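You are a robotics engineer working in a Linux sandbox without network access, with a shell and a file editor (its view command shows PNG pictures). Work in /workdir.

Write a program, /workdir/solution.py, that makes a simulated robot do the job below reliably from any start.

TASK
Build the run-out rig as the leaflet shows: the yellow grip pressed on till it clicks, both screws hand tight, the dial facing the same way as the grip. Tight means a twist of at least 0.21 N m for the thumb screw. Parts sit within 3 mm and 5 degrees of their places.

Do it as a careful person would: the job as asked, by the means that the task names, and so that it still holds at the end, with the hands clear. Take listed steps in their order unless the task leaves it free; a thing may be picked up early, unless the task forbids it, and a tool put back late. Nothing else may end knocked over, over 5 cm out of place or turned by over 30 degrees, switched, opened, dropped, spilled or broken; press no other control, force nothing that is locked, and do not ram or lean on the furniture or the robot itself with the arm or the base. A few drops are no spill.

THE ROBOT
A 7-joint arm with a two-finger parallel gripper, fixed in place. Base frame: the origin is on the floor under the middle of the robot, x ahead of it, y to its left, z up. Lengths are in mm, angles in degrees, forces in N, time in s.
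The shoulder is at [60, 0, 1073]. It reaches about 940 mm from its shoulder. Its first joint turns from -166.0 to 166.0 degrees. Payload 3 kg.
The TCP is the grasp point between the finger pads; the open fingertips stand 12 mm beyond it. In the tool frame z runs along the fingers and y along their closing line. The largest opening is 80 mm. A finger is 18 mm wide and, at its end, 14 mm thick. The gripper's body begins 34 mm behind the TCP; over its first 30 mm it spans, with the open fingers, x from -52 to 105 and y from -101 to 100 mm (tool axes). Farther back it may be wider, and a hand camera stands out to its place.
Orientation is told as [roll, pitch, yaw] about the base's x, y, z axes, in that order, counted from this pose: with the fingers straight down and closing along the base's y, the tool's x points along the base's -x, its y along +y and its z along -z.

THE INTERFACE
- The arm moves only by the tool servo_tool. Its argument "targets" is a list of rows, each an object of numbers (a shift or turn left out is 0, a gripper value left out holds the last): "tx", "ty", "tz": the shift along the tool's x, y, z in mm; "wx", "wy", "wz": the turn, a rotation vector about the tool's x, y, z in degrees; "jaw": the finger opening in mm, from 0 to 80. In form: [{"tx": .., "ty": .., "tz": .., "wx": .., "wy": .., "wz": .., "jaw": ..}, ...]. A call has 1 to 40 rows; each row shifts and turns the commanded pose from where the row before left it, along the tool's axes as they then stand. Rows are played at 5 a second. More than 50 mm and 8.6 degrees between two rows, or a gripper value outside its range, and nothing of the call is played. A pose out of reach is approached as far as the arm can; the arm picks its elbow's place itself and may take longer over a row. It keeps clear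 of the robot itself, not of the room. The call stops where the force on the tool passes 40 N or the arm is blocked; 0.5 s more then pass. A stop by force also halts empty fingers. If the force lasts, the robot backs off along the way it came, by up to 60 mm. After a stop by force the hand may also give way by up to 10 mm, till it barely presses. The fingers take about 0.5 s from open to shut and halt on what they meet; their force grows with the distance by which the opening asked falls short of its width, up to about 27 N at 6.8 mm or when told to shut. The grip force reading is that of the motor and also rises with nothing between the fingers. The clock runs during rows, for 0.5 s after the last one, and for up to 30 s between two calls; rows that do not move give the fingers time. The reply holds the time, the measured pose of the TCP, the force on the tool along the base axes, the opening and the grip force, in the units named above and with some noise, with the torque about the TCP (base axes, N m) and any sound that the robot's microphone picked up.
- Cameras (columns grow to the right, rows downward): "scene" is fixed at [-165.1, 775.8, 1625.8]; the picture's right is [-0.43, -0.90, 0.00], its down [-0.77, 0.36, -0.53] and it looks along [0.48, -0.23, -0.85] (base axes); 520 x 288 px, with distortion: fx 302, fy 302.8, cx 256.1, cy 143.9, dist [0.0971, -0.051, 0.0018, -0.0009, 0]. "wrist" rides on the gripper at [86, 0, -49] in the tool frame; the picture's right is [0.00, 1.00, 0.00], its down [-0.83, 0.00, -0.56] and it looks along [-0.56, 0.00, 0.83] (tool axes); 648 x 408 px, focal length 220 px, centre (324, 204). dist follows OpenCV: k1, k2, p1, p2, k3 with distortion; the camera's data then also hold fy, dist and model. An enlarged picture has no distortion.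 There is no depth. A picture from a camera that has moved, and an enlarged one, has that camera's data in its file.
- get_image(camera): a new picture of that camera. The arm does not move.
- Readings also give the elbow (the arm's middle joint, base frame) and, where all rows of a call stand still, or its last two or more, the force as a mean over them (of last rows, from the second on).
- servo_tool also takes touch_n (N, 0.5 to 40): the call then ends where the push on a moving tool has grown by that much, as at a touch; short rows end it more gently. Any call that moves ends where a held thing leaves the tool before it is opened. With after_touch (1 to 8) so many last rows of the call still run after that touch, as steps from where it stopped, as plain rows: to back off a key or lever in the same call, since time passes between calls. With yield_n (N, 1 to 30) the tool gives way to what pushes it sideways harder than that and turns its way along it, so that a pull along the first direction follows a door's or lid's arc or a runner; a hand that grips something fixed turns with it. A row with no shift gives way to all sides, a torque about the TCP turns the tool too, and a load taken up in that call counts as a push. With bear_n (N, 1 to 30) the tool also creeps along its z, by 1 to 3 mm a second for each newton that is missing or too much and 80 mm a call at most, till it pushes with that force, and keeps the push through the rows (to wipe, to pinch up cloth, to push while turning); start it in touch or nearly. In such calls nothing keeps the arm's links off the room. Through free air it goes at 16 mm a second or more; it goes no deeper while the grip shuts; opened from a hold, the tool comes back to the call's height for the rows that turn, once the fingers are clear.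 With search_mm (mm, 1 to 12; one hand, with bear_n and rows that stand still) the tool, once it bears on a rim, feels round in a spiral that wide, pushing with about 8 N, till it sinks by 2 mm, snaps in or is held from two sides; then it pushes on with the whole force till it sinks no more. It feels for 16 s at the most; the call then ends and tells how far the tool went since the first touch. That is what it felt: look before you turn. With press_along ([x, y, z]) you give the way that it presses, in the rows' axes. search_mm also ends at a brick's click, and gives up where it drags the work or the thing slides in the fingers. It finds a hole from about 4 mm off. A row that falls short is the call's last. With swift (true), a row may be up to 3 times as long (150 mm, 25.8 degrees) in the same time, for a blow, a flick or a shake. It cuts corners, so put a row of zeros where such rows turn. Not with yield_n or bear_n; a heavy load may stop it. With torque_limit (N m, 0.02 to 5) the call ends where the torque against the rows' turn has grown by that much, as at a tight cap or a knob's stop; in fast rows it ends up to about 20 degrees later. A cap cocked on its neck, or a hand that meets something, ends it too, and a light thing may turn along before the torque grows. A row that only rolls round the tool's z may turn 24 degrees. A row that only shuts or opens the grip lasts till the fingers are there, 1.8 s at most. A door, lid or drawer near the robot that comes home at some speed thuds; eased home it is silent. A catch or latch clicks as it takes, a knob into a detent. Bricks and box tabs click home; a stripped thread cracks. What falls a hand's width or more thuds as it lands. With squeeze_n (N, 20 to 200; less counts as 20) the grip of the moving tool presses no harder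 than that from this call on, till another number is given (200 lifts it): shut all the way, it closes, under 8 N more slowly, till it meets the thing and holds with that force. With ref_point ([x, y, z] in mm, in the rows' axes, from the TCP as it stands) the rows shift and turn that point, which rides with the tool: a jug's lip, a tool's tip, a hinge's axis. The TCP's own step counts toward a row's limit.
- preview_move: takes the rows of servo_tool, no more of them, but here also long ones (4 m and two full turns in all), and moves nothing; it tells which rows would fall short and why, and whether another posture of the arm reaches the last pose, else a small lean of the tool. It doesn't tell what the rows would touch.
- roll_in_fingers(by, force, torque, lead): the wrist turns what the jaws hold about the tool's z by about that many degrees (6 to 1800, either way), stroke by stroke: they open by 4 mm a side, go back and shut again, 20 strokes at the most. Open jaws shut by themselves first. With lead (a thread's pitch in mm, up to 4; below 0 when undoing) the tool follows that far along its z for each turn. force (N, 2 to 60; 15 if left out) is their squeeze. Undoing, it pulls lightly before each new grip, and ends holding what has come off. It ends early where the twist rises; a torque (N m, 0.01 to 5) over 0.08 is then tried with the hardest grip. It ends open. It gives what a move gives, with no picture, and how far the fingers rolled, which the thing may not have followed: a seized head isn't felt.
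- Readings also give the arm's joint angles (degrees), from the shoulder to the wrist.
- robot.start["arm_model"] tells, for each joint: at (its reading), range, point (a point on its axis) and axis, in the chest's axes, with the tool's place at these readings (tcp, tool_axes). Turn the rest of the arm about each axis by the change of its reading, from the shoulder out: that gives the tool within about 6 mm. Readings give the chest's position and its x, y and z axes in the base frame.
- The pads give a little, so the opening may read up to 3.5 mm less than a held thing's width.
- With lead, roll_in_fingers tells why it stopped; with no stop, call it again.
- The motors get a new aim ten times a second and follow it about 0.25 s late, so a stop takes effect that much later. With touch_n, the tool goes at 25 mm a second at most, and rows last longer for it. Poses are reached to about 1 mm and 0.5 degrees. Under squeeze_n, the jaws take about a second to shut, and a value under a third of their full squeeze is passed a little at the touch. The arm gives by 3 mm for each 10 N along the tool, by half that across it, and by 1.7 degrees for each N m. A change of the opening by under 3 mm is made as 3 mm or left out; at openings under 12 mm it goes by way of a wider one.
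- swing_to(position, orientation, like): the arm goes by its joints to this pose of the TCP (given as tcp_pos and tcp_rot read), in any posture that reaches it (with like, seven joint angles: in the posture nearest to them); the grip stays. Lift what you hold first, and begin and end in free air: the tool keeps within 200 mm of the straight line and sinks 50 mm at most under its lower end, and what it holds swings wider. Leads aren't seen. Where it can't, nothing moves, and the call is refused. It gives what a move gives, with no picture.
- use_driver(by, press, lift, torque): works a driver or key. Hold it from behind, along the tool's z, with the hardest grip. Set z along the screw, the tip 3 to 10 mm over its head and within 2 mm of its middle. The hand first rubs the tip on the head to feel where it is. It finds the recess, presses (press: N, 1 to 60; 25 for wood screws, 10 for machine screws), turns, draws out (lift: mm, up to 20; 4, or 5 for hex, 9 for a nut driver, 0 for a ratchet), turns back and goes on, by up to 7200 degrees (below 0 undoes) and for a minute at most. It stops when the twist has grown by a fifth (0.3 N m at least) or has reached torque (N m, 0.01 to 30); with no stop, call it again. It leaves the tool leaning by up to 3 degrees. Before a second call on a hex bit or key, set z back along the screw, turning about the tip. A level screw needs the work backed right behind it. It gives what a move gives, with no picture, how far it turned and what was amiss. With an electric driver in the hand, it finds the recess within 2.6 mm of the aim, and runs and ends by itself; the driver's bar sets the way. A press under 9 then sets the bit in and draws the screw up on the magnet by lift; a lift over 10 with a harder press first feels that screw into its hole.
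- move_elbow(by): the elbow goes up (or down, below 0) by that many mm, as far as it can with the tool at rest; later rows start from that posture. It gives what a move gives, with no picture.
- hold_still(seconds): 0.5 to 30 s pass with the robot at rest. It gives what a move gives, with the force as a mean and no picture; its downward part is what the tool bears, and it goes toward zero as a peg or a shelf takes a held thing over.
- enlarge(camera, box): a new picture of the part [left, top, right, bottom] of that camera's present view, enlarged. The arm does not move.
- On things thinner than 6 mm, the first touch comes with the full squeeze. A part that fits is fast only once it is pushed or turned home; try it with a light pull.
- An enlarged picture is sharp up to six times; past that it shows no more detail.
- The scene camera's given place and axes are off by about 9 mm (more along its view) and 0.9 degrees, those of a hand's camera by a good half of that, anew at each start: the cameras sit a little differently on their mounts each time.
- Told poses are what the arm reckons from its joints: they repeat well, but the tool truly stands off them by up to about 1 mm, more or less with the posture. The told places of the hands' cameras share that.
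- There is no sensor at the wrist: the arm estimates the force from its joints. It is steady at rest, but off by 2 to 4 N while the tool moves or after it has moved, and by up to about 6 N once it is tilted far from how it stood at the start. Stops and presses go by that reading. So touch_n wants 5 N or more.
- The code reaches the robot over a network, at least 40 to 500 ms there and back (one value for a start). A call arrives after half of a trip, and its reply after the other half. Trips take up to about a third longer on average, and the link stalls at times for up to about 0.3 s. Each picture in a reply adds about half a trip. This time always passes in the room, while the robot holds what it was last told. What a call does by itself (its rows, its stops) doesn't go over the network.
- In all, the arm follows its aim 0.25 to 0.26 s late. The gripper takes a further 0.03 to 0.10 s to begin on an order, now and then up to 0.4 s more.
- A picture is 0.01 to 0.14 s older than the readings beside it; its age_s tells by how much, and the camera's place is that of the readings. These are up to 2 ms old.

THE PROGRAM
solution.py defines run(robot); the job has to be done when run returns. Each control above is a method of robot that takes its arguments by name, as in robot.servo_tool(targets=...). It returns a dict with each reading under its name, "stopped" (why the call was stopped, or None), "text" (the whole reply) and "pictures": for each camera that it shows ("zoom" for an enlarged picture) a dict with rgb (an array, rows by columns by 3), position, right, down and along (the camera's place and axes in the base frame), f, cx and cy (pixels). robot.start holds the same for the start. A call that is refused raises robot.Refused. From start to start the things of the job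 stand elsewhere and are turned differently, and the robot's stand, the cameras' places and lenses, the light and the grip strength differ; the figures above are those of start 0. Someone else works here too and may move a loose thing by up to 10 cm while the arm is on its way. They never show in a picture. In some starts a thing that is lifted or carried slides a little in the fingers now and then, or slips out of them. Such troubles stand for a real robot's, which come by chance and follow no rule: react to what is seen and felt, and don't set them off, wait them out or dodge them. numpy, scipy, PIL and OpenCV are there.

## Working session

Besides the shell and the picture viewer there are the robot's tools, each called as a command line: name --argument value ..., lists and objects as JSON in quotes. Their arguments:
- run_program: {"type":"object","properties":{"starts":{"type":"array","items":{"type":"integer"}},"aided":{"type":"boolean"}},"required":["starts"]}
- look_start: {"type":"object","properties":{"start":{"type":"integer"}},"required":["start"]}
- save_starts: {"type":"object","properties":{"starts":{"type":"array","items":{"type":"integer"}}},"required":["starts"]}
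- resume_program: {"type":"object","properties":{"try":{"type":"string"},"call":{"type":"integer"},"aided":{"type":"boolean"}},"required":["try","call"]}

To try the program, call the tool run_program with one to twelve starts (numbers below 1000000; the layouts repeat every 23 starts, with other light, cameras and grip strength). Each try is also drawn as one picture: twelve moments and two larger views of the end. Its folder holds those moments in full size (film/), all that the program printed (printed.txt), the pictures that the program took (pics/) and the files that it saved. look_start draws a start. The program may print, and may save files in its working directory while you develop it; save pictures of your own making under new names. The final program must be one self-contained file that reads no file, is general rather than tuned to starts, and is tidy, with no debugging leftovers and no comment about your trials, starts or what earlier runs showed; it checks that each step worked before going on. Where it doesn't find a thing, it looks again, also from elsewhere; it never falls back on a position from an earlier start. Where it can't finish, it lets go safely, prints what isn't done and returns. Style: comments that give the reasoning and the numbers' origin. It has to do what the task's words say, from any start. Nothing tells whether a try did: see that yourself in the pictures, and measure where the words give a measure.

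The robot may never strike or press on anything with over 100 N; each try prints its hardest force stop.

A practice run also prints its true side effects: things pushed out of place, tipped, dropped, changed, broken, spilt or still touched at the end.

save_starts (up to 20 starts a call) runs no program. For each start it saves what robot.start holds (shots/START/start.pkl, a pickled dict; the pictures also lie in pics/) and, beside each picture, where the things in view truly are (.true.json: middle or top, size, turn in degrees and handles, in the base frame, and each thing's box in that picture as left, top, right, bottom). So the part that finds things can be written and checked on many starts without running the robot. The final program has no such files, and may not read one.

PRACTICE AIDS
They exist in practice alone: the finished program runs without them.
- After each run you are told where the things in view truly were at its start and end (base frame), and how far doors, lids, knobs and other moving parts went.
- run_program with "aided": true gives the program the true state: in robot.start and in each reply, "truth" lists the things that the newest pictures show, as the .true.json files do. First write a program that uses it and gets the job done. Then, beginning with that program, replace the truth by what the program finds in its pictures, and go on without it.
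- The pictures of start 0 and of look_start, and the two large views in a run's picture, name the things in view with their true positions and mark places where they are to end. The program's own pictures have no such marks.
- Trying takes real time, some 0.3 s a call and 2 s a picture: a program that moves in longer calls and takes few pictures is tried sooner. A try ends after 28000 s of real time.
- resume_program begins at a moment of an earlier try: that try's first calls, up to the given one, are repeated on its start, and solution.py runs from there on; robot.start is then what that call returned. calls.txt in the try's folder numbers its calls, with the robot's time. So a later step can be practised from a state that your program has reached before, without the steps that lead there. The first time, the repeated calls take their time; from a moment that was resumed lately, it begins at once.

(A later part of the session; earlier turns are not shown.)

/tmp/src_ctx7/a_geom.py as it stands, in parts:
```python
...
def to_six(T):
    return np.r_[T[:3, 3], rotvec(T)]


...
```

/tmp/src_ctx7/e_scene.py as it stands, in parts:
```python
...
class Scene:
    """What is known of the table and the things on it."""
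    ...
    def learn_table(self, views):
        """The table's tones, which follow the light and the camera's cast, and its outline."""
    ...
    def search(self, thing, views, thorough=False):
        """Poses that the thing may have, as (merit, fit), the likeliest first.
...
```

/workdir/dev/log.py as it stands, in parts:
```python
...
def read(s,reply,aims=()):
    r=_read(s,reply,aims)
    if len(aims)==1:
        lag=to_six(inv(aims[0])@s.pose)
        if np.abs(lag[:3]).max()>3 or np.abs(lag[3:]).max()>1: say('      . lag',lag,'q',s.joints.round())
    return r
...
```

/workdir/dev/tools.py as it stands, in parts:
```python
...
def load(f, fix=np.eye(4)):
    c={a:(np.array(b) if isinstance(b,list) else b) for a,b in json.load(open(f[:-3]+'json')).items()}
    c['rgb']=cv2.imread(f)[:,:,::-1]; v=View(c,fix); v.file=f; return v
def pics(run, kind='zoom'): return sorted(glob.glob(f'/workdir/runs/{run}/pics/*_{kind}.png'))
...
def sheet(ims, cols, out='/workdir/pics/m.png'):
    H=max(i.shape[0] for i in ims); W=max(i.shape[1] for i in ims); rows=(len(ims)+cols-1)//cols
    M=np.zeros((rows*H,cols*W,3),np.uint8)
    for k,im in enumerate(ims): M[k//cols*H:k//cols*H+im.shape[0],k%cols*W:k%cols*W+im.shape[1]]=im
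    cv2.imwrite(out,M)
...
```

```bash
cd /workdir; cat dev/tools.py dev/det.py dev/fits.py dev/log.py dev/h5.py dev/h8.py dev/build.py; ls runs/029_start132 | head -50; ls runs/029_start132/pics | head -60
```

```text
import glob, json, os, sys, pickle
for _f in sorted(glob.glob('/workdir/src/[a-y]_*.py')): exec(compile(open(_f).read(), _f, 'exec'))
np.set_printoptions(precision=2, suppress=True, linewidth=170)
def load(f, fix=np.eye(4)):
    c={a:(np.array(b) if isinstance(b,list) else b) for a,b in json.load(open(f[:-3]+'json')).items()}
    c['rgb']=cv2.imread(f)[:,:,::-1]; v=View(c,fix); v.file=f; return v
def pics(run, kind='zoom'): return sorted(glob.glob(f'/workdir/runs/{run}/pics/*_{kind}.png'))
def overlay(view, items, k=2, crop=None):
    im=cv2.resize(view.rgb[:,:,::-1],None,fx=k,fy=k,interpolation=cv2.INTER_CUBIC)
    for shape,T in items:
        _,px,_=view.edges(shape,T)
        for u,v in (px+.5)*k-.5: cv2.circle(im,(int(round(u*16)),int(round(v*16))),14,(255,0,255),-1,cv2.LINE_AA,4)
    return im
def sheet(ims, cols, out='/workdir/pics/m.png'):
    H=max(i.shape[0] for i in ims); W=max(i.shape[1] for i in ims); rows=(len(ims)+cols-1)//cols
    M=np.zeros((rows*H,cols*W,3),np.uint8)
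    for k,im in enumerate(ims): M[k//cols*H:k//cols*H+im.shape[0],k%cols*W:k%cols*W+im.shape[1]]=im
    cv2.imwrite(out,M)
def rectify(view, T, x0,x1,y0,y1, k=10, grid=5):
    xs=x0+(np.arange(int((x1-x0)*k))+.5)/k; ys=y1-(np.arange(int((y1-y0)*k))+.5)/k
    P=np.stack([*np.meshgrid(xs,ys),np.zeros((len(ys),len(xs)))],-1)
    im=cv2.remap(view.rgb[:,:,::-1].copy(),view.project(carry(T,P)).astype(np.float32),None,cv2.INTER_CUBIC)
    if grid:
        for x in np.arange(np.ceil(x0/grid)*grid,x1,grid):
            for y in np.arange(np.ceil(y0/grid)*grid,y1,grid):
                cv2.circle(im,(int((x-x0)*k),int((y1-y)*k)),2 if x==0 or y==0 else 1,(255,0,255),-1)
            if x%(2*grid)==0: cv2.putText(im,f'{x:.0f}',(int((x-x0)*k)-6,10),0,.35,(0,255,255),1)
        for y in np.arange(np.ceil(y0/grid)*grid,y1,grid):
            if y%(2*grid)==0: cv2.putText(im,f'{y:.0f}',(0,int((y1-y)*k)+4),0,.35,(0,255,255),1)
    return im
def truth(run): 
    d={}
    for t in json.load(open(f'/workdir/runs/{run}/truth0.json')): d[(t['name'],tuple(t['centre']))]=t
    return list(d.values())
RUNS=[f'010_start{s}' for s in (0,1,2,26,4,5,6,7,8,32)]+[f'011_start{s}' for s in range(10,18)]
NAMES={'rig base':BASE,'vee block':VEE,'end stop':STOP,'test bar':BAR,'bridge pillar':PILLAR,'gauge bridge':BRIDGE,'brass bush':BUSH,'dial gauge':DIAL,'turning grip':GRIP,'thumb screw':SCREW,'dial block':BLACK_BLOCK,'pillar block':WHITE_BLOCK,'leaflet':LEAFLET}
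def survey(run):
    log=json.load(open(f'/workdir/runs/{run}/log.json')); V=[load(f) for f in pics(run)]
    return [v for v,l in zip(V,log) if l[0]=='s'],[v for v,l in zip(V,log) if l[0]=='c']
def calibrated(run):
    S,C=survey(run); d=pickle.load(open(f'/tmp/scene_{run}.pkl','rb')); sc=Scene(); sc.tones,sc.outline,fix=d[-3:]
    for v in S+C: v.pose=v.told@fix
    return S,C,sc,d[:-3]
exec(open('/workdir/dev/tools.py').read())
import time
def alltruth(run):
    s=int(run.split('start')[1]); d={}
    for t in json.load(open(f'/workdir/shots/{s}/pics/000_scene.true.json'))['things']+truth(run): d[(t['name'],tuple(t['centre']))]=t
    return list(d.values())
for run in [RUNS[int(a)] for a in sys.argv[1:]]:
    S,C=survey(run); tr=alltruth(run); sc=Scene(); sc.learn_table(S); out=[]; t00=time.time()
    fix=pickle.load(open(f'/tmp/scene_{run}.pkl','rb'))[-1]
    for v in S+C: v.pose=v.told@fix
    for th in sc.things:
        t0=time.time(); f=sc.search(th,S) if th.kind is not BAR else sc.rate(th,[sc.all(WHITE_BLOCK)[0].pose@shift(x,0,4) for x in (-75,75)],S)
        if not f or f[0][0]<(1.05 if th.kind is not BAR else 0.7): f=sc.search(th,S,True)
        if not f: out.append(f'{th.kind.name}:NONE'); continue
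        th.pose=f[0][1].pose
        c=[t for t in tr if NAMES[t['name']] is th.kind]
        e=min([np.linalg.norm(th.middle-t['centre']) for t in c],default=-1)
        nxt=[m for m,r in f if np.linalg.norm(carry(r.pose,th.kind.middle)-th.middle)>25]
        
        if f[0][0]<1.2 or e>4 or time.time()-t0>8 or (nxt and nxt[0]>1.05 and (th is sc.all(th.kind)[-1])): out.append(f'{th.kind.name[:5]}:{f[0][0]:.2f}/{f[0][1].support:.2f}/{nxt[0] if nxt else 0:.2f} e{e:.0f}{"!!!" if e>6 else ""} {time.time()-t0:.0f}s')
    print(run,round(time.time()-t00),' | '.join(out),flush=True)
    pickle.dump([(t.kind.name,t.pose) for t in sc.things]+[sc.tones,sc.outline,fix],open(f'/tmp/scene_{run}.pkl','wb'))
    sheet([overlay(v,sc.blockers(),1) for v in S],3,f'/tmp/det_{run}.png')
# dataset of saved close-ups: loadv(file) -> view, kind, pose, blockers
exec(open('/workdir/dev/tools.py').read())
KINDS={k.name:k for k in (BASE,LEAFLET,WHITE_BLOCK,BLACK_BLOCK,VEE,STOP,BAR,GRIP,PILLAR,BRIDGE,SCREW,BUSH,DIAL,FINGER,PALM)}
def loadv(f):
    jpg,pose,fl,c,tool,items,bl=pickle.load(open(f,'rb'))
    v=View(dict(rgb=cv2.imdecode(jpg,1)[:,:,::-1],right=pose[:3,0],down=pose[:3,1],along=pose[:3,2],position=pose[:3,3],f=fl,cx=c[0]+.5,cy=c[1]+.5)); v.tool=tool; v.file=f
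    v.blockers=[(FINGER,T) for n,T in bl if n=='finger']+([(PALM,tool)] if tool is not None else [])
    return v,KINDS[items[0][0]],items[0][1],[(KINDS[n],T) for n,T in bl if n not in ('finger','palm')]
def tags(run):
    out={}
    for l in open(f'/workdir/runs/{run}/log.txt'):
        w=l.split()
        if len(w)>2 and w[1] in('measure','confirm'): out[int(w[0][1:-1])]='held' if w[2]=='held' else w[1]
    return out
import pickle,base64,time,functools
np.set_printoptions(precision=1,suppress=True,linewidth=200)
LOG=open('log.txt','w'); CALLS=[0]; T0=time.time()
def say(*a): print(f'[{CALLS[0]}]',*a,file=LOG,flush=True)
_print=print; LIMIT=[4200]; TRUTH=[]
class Late(BaseException): pass
class Spy:
    def __init__(s,r): s.r=r; s.start=r.start; s.Refused=r.Refused
    def __getattr__(s,n):
        def f(**k):
            if time.time()-T0>LIMIT[0]: raise Late()
            CALLS[0]+=1; rep=getattr(s.r,n)(**k); TRUTH[:]=rep.get('truth') or TRUTH
            if 'tcp_pos' in rep:
                extra=[l for l in rep['text'].split('\n') if not l.split(':')[0] in ('clock','tcp_pos','tcp_rot','force','mean force','torque','width','grasp_force','joint angles','elbow','chest position','chest axes') and not l.startswith(('joints allow','stops so far'))]
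                ex='|'.join(extra).replace("the force on the tool changed by as much as was asked; the commanded pose now lies on the row's line, as far along as the tool got",'TOUCH')
                say('      .',n[:5],len(k.get('targets',[])),*[f'{a}={b:.3g}' for a,b in k.items() if a not in('targets','like','position','orientation')],'t',rep['clock'],'p',rep['tcp_pos'],'F',rep['force'],'w',rep['width'],ex[:400])
            return rep
        return f
_init=Arm.__init__
def init(s,robot): _init(s,Spy(robot))
Arm.__init__=init
_read=Arm.read
def read(s,reply,aims=()):
    r=_read(s,reply,aims)
    if len(aims)==1:
        lag=to_six(inv(aims[0])@s.pose)
        if np.abs(lag[:3]).max()>3 or np.abs(lag[3:]).max()>1: say('      . lag',lag,'q',s.joints.round())
    return r
Arm.read=read
def save(name,job):
    arm,scene=job.arm,job.scene
    pickle.dump(dict(fix=arm.mount_fix,tones=scene.tones,outline=scene.outline,things=[(t.pose,t.seat) for t in scene.things],call=CALLS[0],
        done=job.done,fitted={STEPS.index(k):scene.things.index(t) for k,t in job.fitted.items()}),open(f'{name}.pkl','wb')); say('SAVED',name,f'real {time.time()-T0:.0f} cpu {time.process_time():.0f}')
def restore(job):
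    arm,scene=job.arm,job.scene
    d=pickle.loads(base64.b64decode(STATE)); arm.mount_fix=d['fix']; scene.tones=d['tones']; scene.outline=d['outline']; CALLS[0]=d['call']
    for t,(p,s) in zip(scene.things,d['things']): t.pose,t.seat=p,s
    job.done=d.get('done',set()); job.fitted={STEPS[k]:scene.things[i] for k,i in d.get('fitted',{}).items()}
def show(view,items,tag='',blockers=()):
    im=view.rgb[:,:,::-1].copy()
    for shape,T in items:
        for u,v in view.edges(shape,T,blockers)[1]: cv2.circle(im,(int(round(u*16)),int(round(v*16))),10,(255,0,255),-1,cv2.LINE_AA,4)
    cv2.putText(im,f'{CALLS[0]} {tag}',(4,396),0,.7,(0,255,255),2); cv2.imwrite(f'o{CALLS[0]:03d}.jpg',im)
    pickle.dump((cv2.imencode('.jpg',view.rgb[:,:,::-1],[1,96])[1],view.pose,view.f,view.centre,getattr(view,'tool',None),[(k.name,T) for k,T in items],[(k.name,T) for k,T in list(blockers)+view.blockers]),open(f'v{CALLS[0]:03d}.pkl','wb'))
_measure=Lookout.measure
def measure(s,kind,starts,doubt,blockers,**o):
    f,c,v=_measure(s,kind,starts,doubt,blockers,**o); A=o.get('axes',starts[0]); piv=o.get('pivot',carry(starts[0],kind.middle))
    L=frame(*A[:3,:3].T,piv); show(v,[(kind,f.pose)],f'{kind.name} {f.proof:.2f} {c:.2f}',blockers)
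    say('  measure','held' if 'pivot' in o else '',kind.name,f'pf {f.proof:.2f} n {f.count} col {c:.2f}',to_six(inv(L)@f.pose@inv(starts[0])@L)); return f,c,v
Lookout.measure=measure
_confirm=Lookout.confirm
def confirm(s,thing):
    cu=s.arm.close_up; last=[]; m0=thing.middle
    def flush():
        if last and thing.pose is not None:
            n,v=last.pop(); m,f=s.scene.rate(thing,[thing.pose],[v])[0]; c=CALLS[0]; CALLS[0]=n
            show(v,[(thing.kind,thing.pose)],f'confirm {m:.2f} {f.proof:.2f}',s.scene.blockers(thing)); say('  confirm',thing.kind.name,f'merit {m:.2f} pf {f.proof:.2f} n {f.count}',thing.middle-m0,thing.pose[:3,2]); CALLS[0]=c
        elif last: n,v=last.pop(); show(v,[(thing.kind,P0)],'lost',s.scene.blockers(thing))
    def close_up(*a):
        flush(); v=cu(*a); last.append((CALLS[0],v)); return v
    s.arm.close_up=close_up; P0=thing.pose
    try: return _confirm(s,thing)
    finally: del s.arm.close_up; flush()
Lookout.confirm=confirm
_place=Lookout.place
def place(s,thing,views):
    r=_place(s,thing,views)
    if r: m,f=s.scene.rate(thing,[thing.pose],views)[0]
    say('  place',thing.kind.name,(thing.middle.round().tolist(),thing.pose[:3,2].round(1).tolist(),f'{m:.2f} {f.proof:.2f}') if r else 'NOT FOUND'); return r
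Lookout.place=place
_hunt=Lookout.hunt
def hunt(s,thing,reach):
    cu=s.arm.close_up; got=[]; t=time.process_time()
    def close_up(*a): v=cu(*a); got.append((CALLS[0],v)); return v
    s.arm.close_up=close_up
    try: _hunt(s,thing,reach)
    finally: del s.arm.close_up
    if 'truth' in s.arm.robot.start: s.arm.robot.get_image(camera='wrist')
    c=CALLS[0]; T=thing.pose if thing.pose is not None else shift(*thing.last)
    for n,v in got: CALLS[0]=n; show(v,[(thing.kind,T)],'hunt '+('lost' if thing.pose is None else ''),s.scene.blockers(thing))
    CALLS[0]=c; f=s.scene.rate(thing,[T],[v for n,v in got])[0]
    say('  hunt',thing.kind.name,'last',thing.last,'LOST' if thing.pose is None else (thing.middle,T[2,:3],thing.askew,f'{f[0]:.2f} {f[1].proof:.2f}'),f'cpu {time.process_time()-t:.0f}',[(t['centre'],t['tilt']) for t in TRUTH if isinstance(t,dict) and thing.kind.name.split()[-1] in t['name'].split()])
Lookout.hunt=hunt
def trace(cls,name,fmt):
    old=getattr(cls,name)
    def f(s,*a,**k):
        t=time.process_time(); r=old(s,*a,**k); say(' ',name,*fmt(s,r,*a),f'cpu {time.process_time()-t:.1f}'); return r
    setattr(cls,name,f)
trace(Job,'next_carry',lambda s,r,step:(step.name,'NO PLAN') if r[1] is None else (step.name,r[0].kind.name,f'cost {r[1].cost:.1f} final {r[1].final} w {r[1].width} rel {r[1].release} tilts {angle((r[0].pose@r[1].grasp)[:3,2],-Z):.0f} {angle((r[1].goal@r[1].grasp)[:3,2],-Z):.0f} goal',r[1].goal[:3,3]))
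trace(Job,'grip',lambda s,r,thing,tool,width,gap:(f'w {s.arm.width} of {width} gap {gap}',to_six(inv(tool)@s.arm.pose)))
trace(Arm,'home_in',lambda s,r,goal,way,marks,tip=(0,0,0):('miss',carry(s.pose,tip)-carry(goal,tip)+marks[-1]*way,'q',s.joints.round()))
trace(Job,'shove',lambda s,r,t:(t.kind.name,t.middle))
for n in('slide_in','press_on'): trace(Job,n,lambda s,r,step,tool,aim,way:(r,f'gap {(tool-s.arm.pose)[:3,3]@way:.1f}',(s.arm.pose-tool)[:3,3]))
trace(Lookout,'calibrate',lambda s,r:(to_six(s.arm.mount_fix),))
_sb=Setback.__init__
def sb(s,*a): _sb(s,*a); say('SETBACK',*a)
Setback.__init__=sb

import traceback
_tasks=Job.tasks; SKIP=[]
def tasks(s):
    def wrap(i,name,act):
        def f():
            say('=====',name)
            try: act()
            except Setback: raise
            except Exception: say('CRASH',traceback.format_exc()); raise
            if name.split()[0]!='fitting': s.done.add(name)
            save(f't{i:02d}',s)
        return f
    return [(n,st,wrap(i,n,a)) for i,(n,st,a) in enumerate(_tasks(s)) if not any(k in n for k in SKIP)]
Job.tasks=tasks
_run0=run
def run(robot):
    try: _run0(robot)
    except Late: print('OUT OF TIME')
_run=run
# forced drops at random rows of the carry, like the scripted ones
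SKIP+=['tightening']
DICE=None; DROPPED=Counter(); ARMED=[None]
_nc=Job.next_carry
def nc(s,step):
    ARMED[0]=step if DROPPED[step.name]<1 and DICE.random()<.8 else None
    if DROPPED[step.name]<1 and ARMED[0] is None: DROPPED[step.name]+=1
    return _nc(s,step)
Job.next_carry=nc
_travel=Arm.travel
def travel(s,goal,relief,slack=8):
    if ARMED[0] and s.load and s.load.kind is ARMED[0].kind:
        DROPPED[ARMED[0].name]+=1; ARMED[0]=None
        (q,),_=s.linkage.inverse(goal[None]); path=[s.aim,*s.route(goal,q[6],relief)]
        P=[path[0]]
        for p in path[1:]:
            f,d=P[-1],to_six(inv(P[-1])@p); n=int(max(np.linalg.norm(d[:3])/45,np.linalg.norm(d[3:])/8))+1; P+=[between(f,p,(k+1)/n) for k in range(n)]
        k=int(DICE.integers(1,min(len(P),38))); P=P[:k+3]
        rows=[dict(zip(("tx","ty","tz","wx","wy","wz"),to_six(inv(a)@b).tolist())) for a,b in zip(P,P[1:])]; rows[k-1]['jaw']=min(80,s.load.width+12)
        say('FORCED DROP',s.load.kind.name,k,len(path),P[k][:3,3]); l=s.load; s.load=None
        s.read(s.robot.servo_tool(targets=rows),[P[-1]]); s.rise(30); s.jaws(0); l.thing.last=carry(P[min(k+1,len(P)-1)]@l.pose,l.kind.middle)
        raise Setback(f'the {l.kind.name} was dropped')
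    return _travel(s,goal,relief,slack)
Arm.travel=travel
def run(robot):
    global DICE
    DICE=np.random.default_rng(int(abs(robot.start['pictures']['scene']['position'][0])*10)); _run(robot)
# usage: build.py [harness.py] [state.pkl] : concatenates src (+ a practice harness, + a saved state) into solution.py
import glob,sys,base64
s=''.join(open(f).read() for f in sorted(glob.glob('/workdir/src/[a-z]_*.py')))
if len(sys.argv)>1:
    st=base64.b64encode(open(sys.argv[2],'rb').read()).decode() if len(sys.argv)>2 else ''
    s+=f'\n\nSTATE="{st}"\n'+open('/workdir/dev/log.py').read()+open(sys.argv[1]).read()
compile(s,'solution.py','exec'); open('/workdir/solution.py','w').write(s)
calls.txt
film
film.png
log.txt
o154.jpg
o187.jpg
o196.jpg
o197.jpg
o208.jpg
o211.jpg
o244.jpg
o253.jpg
o254.jpg
o265.jpg
o268.jpg
o300.jpg
o309.jpg
o310.jpg
o321.jpg
o324.jpg
o332.jpg
o359.jpg
o367.jpg
o370.jpg
o372.jpg
o373.jpg
o384.jpg
o387.jpg
o401.jpg
o402.jpg
o404.jpg
o405.jpg
o424.jpg
o426.jpg
o428.jpg
o432.jpg
o434.jpg
o436.jpg
o438.jpg
o482.jpg
o484.jpg
o486.jpg
o490.jpg
o492.jpg
o494.jpg
o497.jpg
o499.jpg
o501.jpg
o503.jpg
o507.jpg
000_scene.json
000_scene.png
000_wrist.json
000_wrist.png
004_zoom.json
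004_zoom.png
006_zoom.json
006_zoom.png
010_zoom.json
010_zoom.png
012_zoom.json
012_zoom.png
015_zoom.json
015_zoom.png
017_zoom.json
017_zoom.png
020_zoom.json
020_zoom.png
022_zoom.json
022_zoom.png
026_zoom.json
026_zoom.png
029_zoom.json
029_zoom.png
033_zoom.json
033_zoom.png
035_zoom.json
035_zoom.png
039_zoom.json
039_zoom.png
042_zoom.json
042_zoom.png
044_zoom.json
044_zoom.png
047_zoom.json
047_zoom.png
049_zoom.json
049_zoom.png
053_zoom.json
053_zoom.png
056_zoom.json
056_zoom.png
058_zoom.json
058_zoom.png
061_zoom.json
061_zoom.png
064_zoom.json
064_zoom.png
067_zoom.json
067_zoom.png
069_zoom.json
069_zoom.png
071_zoom.json
071_zoom.png
074_zoom.json
074_zoom.png
078_zoom.json
078_zoom.png
080_zoom.json
080_zoom.png
```

```bash
cd /workdir; grep -v '      \.' runs/029_start132/log.txt | head -70; cat > dev/t132.py <<'E'
exec(open('/workdir/dev/tools.py').read())
V=[load(f) for f in pics('029_start132')[:8]]
sc=Scene(); sc.learn_table(V); print('table',sc.tones)
tr=json.load(open('/workdir/runs/029_start132/pics/000_scene.true.json')) if os.path.exists('/workdir/runs/029_start132/pics/000_scene.true.json') else None
print(tr)
for th in sc.things[:4]:
    for thorough in (False,):
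        f=sc.search(th,V,thorough)
        print(th.kind.name,[(round(m,2),round(r.support,2),round(r.proof,2),r.pose[:3,3].round()) for m,r in f[:4]])
sheet([v.rgb[:,:,::-1] for v in V],3)
E
OMP_NUM_THREADS=1 python3 dev/t132.py
```

```text
[0] ===== finding the parts
[18]   place leaflet ([956.0, 80.0, 870.0], [-0.0, -0.0, 1.0], '1.30 0.79')
[18]   place base NOT FOUND
[18]   place white block ([708.0, 339.0, 745.0], [-0.0, -0.0, 1.0], '1.19 0.71')
[18]   place black block ([694.0, -217.0, 752.0], [-0.0, 0.0, 1.0], '1.28 0.71')
[42]   place leaflet ([956.0, 80.0, 869.0], [-0.0, -0.0, 1.0], '1.30 0.79')
[42]   place base NOT FOUND
[42]   place white block ([708.0, 339.0, 746.0], [-0.0, 0.0, 1.0], '1.26 0.73')
[42]   place black block ([695.0, -217.0, 752.0], [0.0, 0.0, 1.0], '1.25 0.68')
[42] SETBACK the base plate is not found
[42] ===== finding the parts
[59]   place leaflet ([955.0, 79.0, 871.0], [0.0, -0.0, 1.0], '1.27 0.75')
[59]   place base NOT FOUND
[59]   place white block ([708.0, 339.0, 745.0], [-0.0, -0.0, 1.0], '1.16 0.67')
[59]   place black block ([694.0, -217.0, 753.0], [-0.0, 0.0, 1.0], '1.29 0.71')
[83]   place leaflet ([956.0, 80.0, 870.0], [-0.0, -0.0, 1.0], '1.25 0.74')
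[83]   place base NOT FOUND
[83]   place white block ([707.0, 340.0, 747.0], [-0.0, 0.0, 1.0], '1.23 0.71')
[83]   place black block ([694.0, -217.0, 753.0], [0.0, 0.0, 1.0], '1.27 0.68')
[83] SETBACK the base plate is not found
[83] ===== finding the parts
[100]   place leaflet ([953.0, 76.0, 876.0], [-0.0, 0.0, 1.0], '1.21 0.69')
[100]   place base NOT FOUND
[100]   place white block ([708.0, 340.0, 745.0], [-0.0, -0.0, 1.0], '1.17 0.70')
[100]   place black block ([693.0, -215.0, 755.0], [-0.0, -0.0, 1.0], '1.15 0.58')
[124]   place leaflet ([959.0, 77.0, 863.0], [0.0, 0.0, 1.0], '1.38 0.89')
[124]   place base NOT FOUND
[124]   place white block ([707.0, 340.0, 747.0], [-0.0, 0.0, 1.0], '1.21 0.70')
[124]   place black block NOT FOUND
[124] SETBACK the base plate is not found
[124] ===== finding the parts
[141]   place leaflet ([958.0, 77.0, 865.0], [0.0, 0.0, 1.0], '1.27 0.81')
[141]   place base ([594.0, 20.0, 752.0], [0.0, -0.0, 1.0], '0.99 0.38')
[141]   place white block ([708.0, 339.0, 745.0], [-0.0, -0.0, 1.0], '1.16 0.68')
[141]   place black block ([693.0, -216.0, 753.0], [-0.0, 0.0, 1.0], '1.24 0.66')
[151]   calibrate [-1.7 -1.3 -9.6  0.4  0.3  0.1] cpu 6.3
[151]   place leaflet ([949.0, 81.0, 873.0], [0.0, -0.0, 1.0], '1.35 0.84')
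[151]   place white block ([699.0, 336.0, 756.0], [-0.0, -0.0, 1.0], '1.33 0.80')
[151]   place black block ([686.0, -215.0, 761.0], [-0.0, -0.0, 1.0], '1.39 0.83')
[151]   place bridge ([501.0, -168.0, 746.0], [-0.0, -0.0, 1.0], '1.32 0.77')
[151]   place dial ([541.0, -304.0, 750.0], [0.5, -0.8, 0.0], '1.22 0.60')
[151]   place end stop ([593.0, 200.0, 759.0], [0.0, 0.0, 1.0], '1.27 0.68')
[151]   place grip ([605.0, 307.0, 750.0], [-0.0, -0.0, 1.0], '1.27 0.72')
[151]   place bush ([759.0, -101.0, 752.0], [-0.0, 0.0, 1.0], '1.17 0.62')
[151]   place pillar ([662.0, 150.0, 770.0], [-0.0, 0.0, 1.0], '1.18 0.57')
[151]   place pillar ([422.0, 260.0, 769.0], [-0.0, -0.0, -1.0], '1.24 0.65')
[151]   place test bar ([697.0, 411.0, 819.0], [-0.0, -0.0, 1.0], '1.04 0.48')
[151]   place vee block ([527.0, 414.0, 757.0], [-0.0, -0.0, 1.0], '1.29 0.71')
[151]   place vee block ([623.0, 374.0, 757.0], [0.0, -0.0, 1.0], '1.13 0.54')
[151]   place thumb screw ([804.0, -1.0, 751.0], [-0.9, -0.3, 0.1], '1.23 0.62')
[151]   place thumb screw ([447.0, 25.0, 751.0], [-0.9, -0.4, 0.1], '1.21 0.55')
[151] SAVED t00 real 552 cpu 160
[151] ===== fitting the rear vee block
[151]   next_carry rear vee block vee block cost 3.4 final False w 22 rel 40.0 tilts 9 9 goal [ 500. -445.  740.] cpu 11.1
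[154]   confirm vee block merit 1.23 pf 0.76 n 172 [ 1.9  0.7 -0.3] [-0. -0.  1.]
[158]   home_in miss [-0.3 -0.3 -0.3] q [ 21.  45.  12. 102. -22.  26.  23.] cpu 0.0
[160]   grip w 21.9 of 22 gap 9.0 [-0.4 -0.6 -0.7  0.2 -0.1 -0.3] cpu 0.0
[161] FORCED DROP vee block 36 38 [ 534.8 -411.8  795. ]
[164] SETBACK the vee block was dropped
[184]   place vee block ([543.0, -469.0, 751.0], [-1.0, -0.1, -0.0], '1.27 0.66')
[184] ===== fitting the rear vee block
[184]   next_carry rear vee block vee block cost 0.0 final True w 40 rel 58.0 tilts 0 0 goal [613.5  35.5 760.3] cpu 0.5
[187]   confirm vee block merit 1.24 pf 0.80 n 210 [ 2.1 -0.2 -0. ] [-0. -0.  1.]
[191]   home_in miss [ 0.5 -0.3  0.2] q [ 31.  39.  10. 109. -12.  33.  -1.] cpu 0.0
[193]   grip w 39.9 of 40 gap 9.0 [ 0.   0.4 -0.1 -0.1 -0.1  0.1] cpu 0.0
[196]   measure held vee block pf 0.77 n 193 col 0.32 [-0.2 -0.9 -0.2 -0.2 -1.2 -0. ]
[197]   measure  base pf 0.72 n 490 col 0.86 [ 1.1 -0.   0.6  0.  -0.   0.1]
[202]   home_in miss [-0.4 -0.1  0.6] q [  1.  29.   2. 125.  -4.  27. -22.] cpu 0.0
[204]   slide_in True gap -0.1 [ 0.3  0.4 -0.1] cpu 0.0
[208]   measure  vee block pf 0.82 n 184 col 0.47 [-0.   0.1 -0.8  0.1 -0.  -0. ]
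table [ 4.81  0.21 -0.09]
None
leaflet [(np.float64(1.28), np.float64(0.77), np.float64(0.77), array([955.,  80., 738.])), (np.float64(1.01), np.float64(0.59), np.float64(0.57), array([958., 191., 740.])), (np.float64(0.75), np.float64(0.42), np.float64(0.16), array([934.,  15., 741.])), (np.float64(0.64), np.float64(0.37), np.float64(0.13), array([879., 146., 740.]))]
base [(np.float64(0.92), np.float64(0.47), np.float64(0.33), array([593.,  21., 737.])), (np.float64(0.83), np.float64(0.4), np.float64(0.26), array([592.,  20., 740.])), (np.float64(0.81), np.float64(0.32), np.float64(0.23), array([594.,  21., 738.])), (np.float64(0.8), np.float64(0.29), np.float64(0.21), array([594.,  21., 737.]))]
white block [(np.float64(1.2), np.float64(0.74), np.float64(0.72), array([708., 339., 730.])), (np.float64(1.05), np.float64(0.59), np.float64(0.55), array([707., 340., 732.])), (np.float64(0.77), np.float64(0.44), np.float64(0.32), array([885., 183., 738.])), (np.float64(0.76), np.float64(0.38), np.float64(0.27), array([884., 193., 743.]))]
black block [(np.float64(1.14), np.float64(0.63), np.float64(0.57), array([ 695., -217.,  731.])), (np.float64(1.14), np.float64(0.63), np.float64(0.57), array([ 695., -217.,  731.])), (np.float64(1.12), np.float64(0.61), np.float64(0.56), array([ 695., -217.,  731.])), (np.float64(1.12), np.float64(0.61), np.float64(0.56), array([ 695., -217.,  731.]))]
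```

```bash
cd /workdir; grep -h 'calibrate' runs/*/log.txt | awk '{$1="";print}' | sort -u; python3 - <<'E'
import pickle,glob,numpy as np
exec(open('/workdir/dev/tools.py').read())
for f in sorted(glob.glob('/tmp/scene_*.pkl')): print(f[-16:],to_six(pickle.load(open(f,'rb'))[-1]))
E
```

```text
 calibrate [ -0.5 2.4 -14.1 -0.1 0.2 0. ] cpu 6.4
 calibrate [ -3.2 1.4 -11.4 -0.4 -0.6 0.3] cpu 7.3
 calibrate [ 0. 3.2 2.7 -0.3 0.3 -0.2] cpu 6.8
 calibrate [ 0.3 -2.7 -2.9 0.2 0.2 0. ] cpu 8.3
 calibrate [ 0.3 -3.7 -0.9 -0.1 -0.2 0.1] cpu 6.6
 calibrate [ 0.5 -0.8 -6.5 -0.1 -0.4 -0.4] cpu 7.2
 calibrate [ 0.6 -0.2 -3.4 -0.2 0.4 -0.1] cpu 6.8
 calibrate [ 0.6 -1.5 -10. 0.1 -0. -0.1] cpu 7.6
 calibrate [ 0.6 1.1 5.3 -0.2 -0.3 -0.2] cpu 6.6
 calibrate [ 0.9 -7.6 -2.9 -0. 0.4 0.1] cpu 8.2
 calibrate [ 1.7 -2.4 -7.7 -0.1 -0.2 -0.1] cpu 6.9
 calibrate [ 1.7 -2.4 -7.8 -0.1 -0.2 -0.1] cpu 9.2
 calibrate [ 1.8 -0.9 -5.8 0.4 -0.2 -0. ] cpu 6.4
 calibrate [ 3. -5.6 9.2 0.5 0.2 0.1] cpu 6.6
 calibrate [ 4.2 -1.1 -0.6 -0. -0.1 -0.4] cpu 6.6
 calibrate [ 4.5 -1.3 -8.4 0.1 -0.1 0.3] cpu 9.5
 calibrate [-0.3 -3.7 -0.9 0. -0.2 -0.2] cpu 6.5
 calibrate [-0.5 4.8 3.9 0.3 0.4 0. ] cpu 6.9
 calibrate [-1.1 1.1 1.9 0.3 0.5 -0.7] cpu 6.7
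 calibrate [-1.2 1. -0.1 -0.4 0.2 0. ] cpu 8.9
 calibrate [-1.4 -2.3 -2.7 -0. 0.4 0.2] cpu 9.3
 calibrate [-1.7 -1.3 -9.6 0.4 0.3 0.1] cpu 6.3
 calibrate [-2. -2.4 6.9 -0.1 -0.5 -0.9] cpu 7.4
 calibrate [-2.1 -1.5 -5. 0.1 -0.1 -0.2] cpu 7.6
 calibrate [-2.8 2.5 -1.3 0.1 0.3 -0.5] cpu 6.8
 calibrate [-3.6 -5.2 12.8 -0.5 -0.6 0.1] cpu 6.9
 calibrate [-3.6 -5.4 1.2 0.1 0.6 -0. ] cpu 6.5
 calibrate [-4.1 -0.1 9.8 -0.4 -0.1 0.3] cpu 7.1
 calibrate [-4.1 -0.1 9.8 -0.4 -0.1 0.3] cpu 9.3
e_010_start0.pkl [-2.76 -4.2   0.6   0.25  0.5  -0.03]
e_010_start1.pkl [ 0.78 -2.13 -8.19 -0.11  0.   -0.37]
e_010_start2.pkl [-1.26  4.75  1.13  0.2   0.37  0.07]
_010_start26.pkl [ 3.49 -1.5  -0.91 -0.04  0.9  -0.35]
_010_start32.pkl [-5.43 -3.86  7.59 -0.08 -0.03  0.29]
e_010_start4.pkl [-0.45  0.62 -3.04  0.17  0.26 -0.37]
e_010_start5.pkl [ 3.06 -0.35 -5.53  0.6  -0.39  0.4 ]
e_010_start6.pkl [-0.02 -0.31  9.38  0.4   0.03  0.26]
e_010_start7.pkl [-4.08  0.77  9.81 -0.28 -0.1   0.17]
e_010_start8.pkl [ 5.4  -0.28 -8.01  0.29 -0.27  0.25]
_011_start10.pkl [-0.97  0.63  0.85  0.4   0.09 -0.32]
_011_start11.pkl [-3.18 -0.21 -5.17 -0.12 -0.68  0.17]
_011_start12.pkl [-0.04 -1.77 -2.29  0.02  0.17  0.26]
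_011_start13.pkl [-3.69 -5.35 13.14 -0.59 -0.55 -0.28]
_011_start14.pkl [-0.42 -6.7  -3.32  0.17  0.52 -0.43]
_011_start15.pkl [-0.6   1.96  0.35 -0.27  0.07  0.31]
_011_start16.pkl [ 1.17 -2.31 -2.43  0.23  0.05  0.19]
_011_start17.pkl [-1.47 -1.61 -9.78  0.15 -0.24 -0.16]
```

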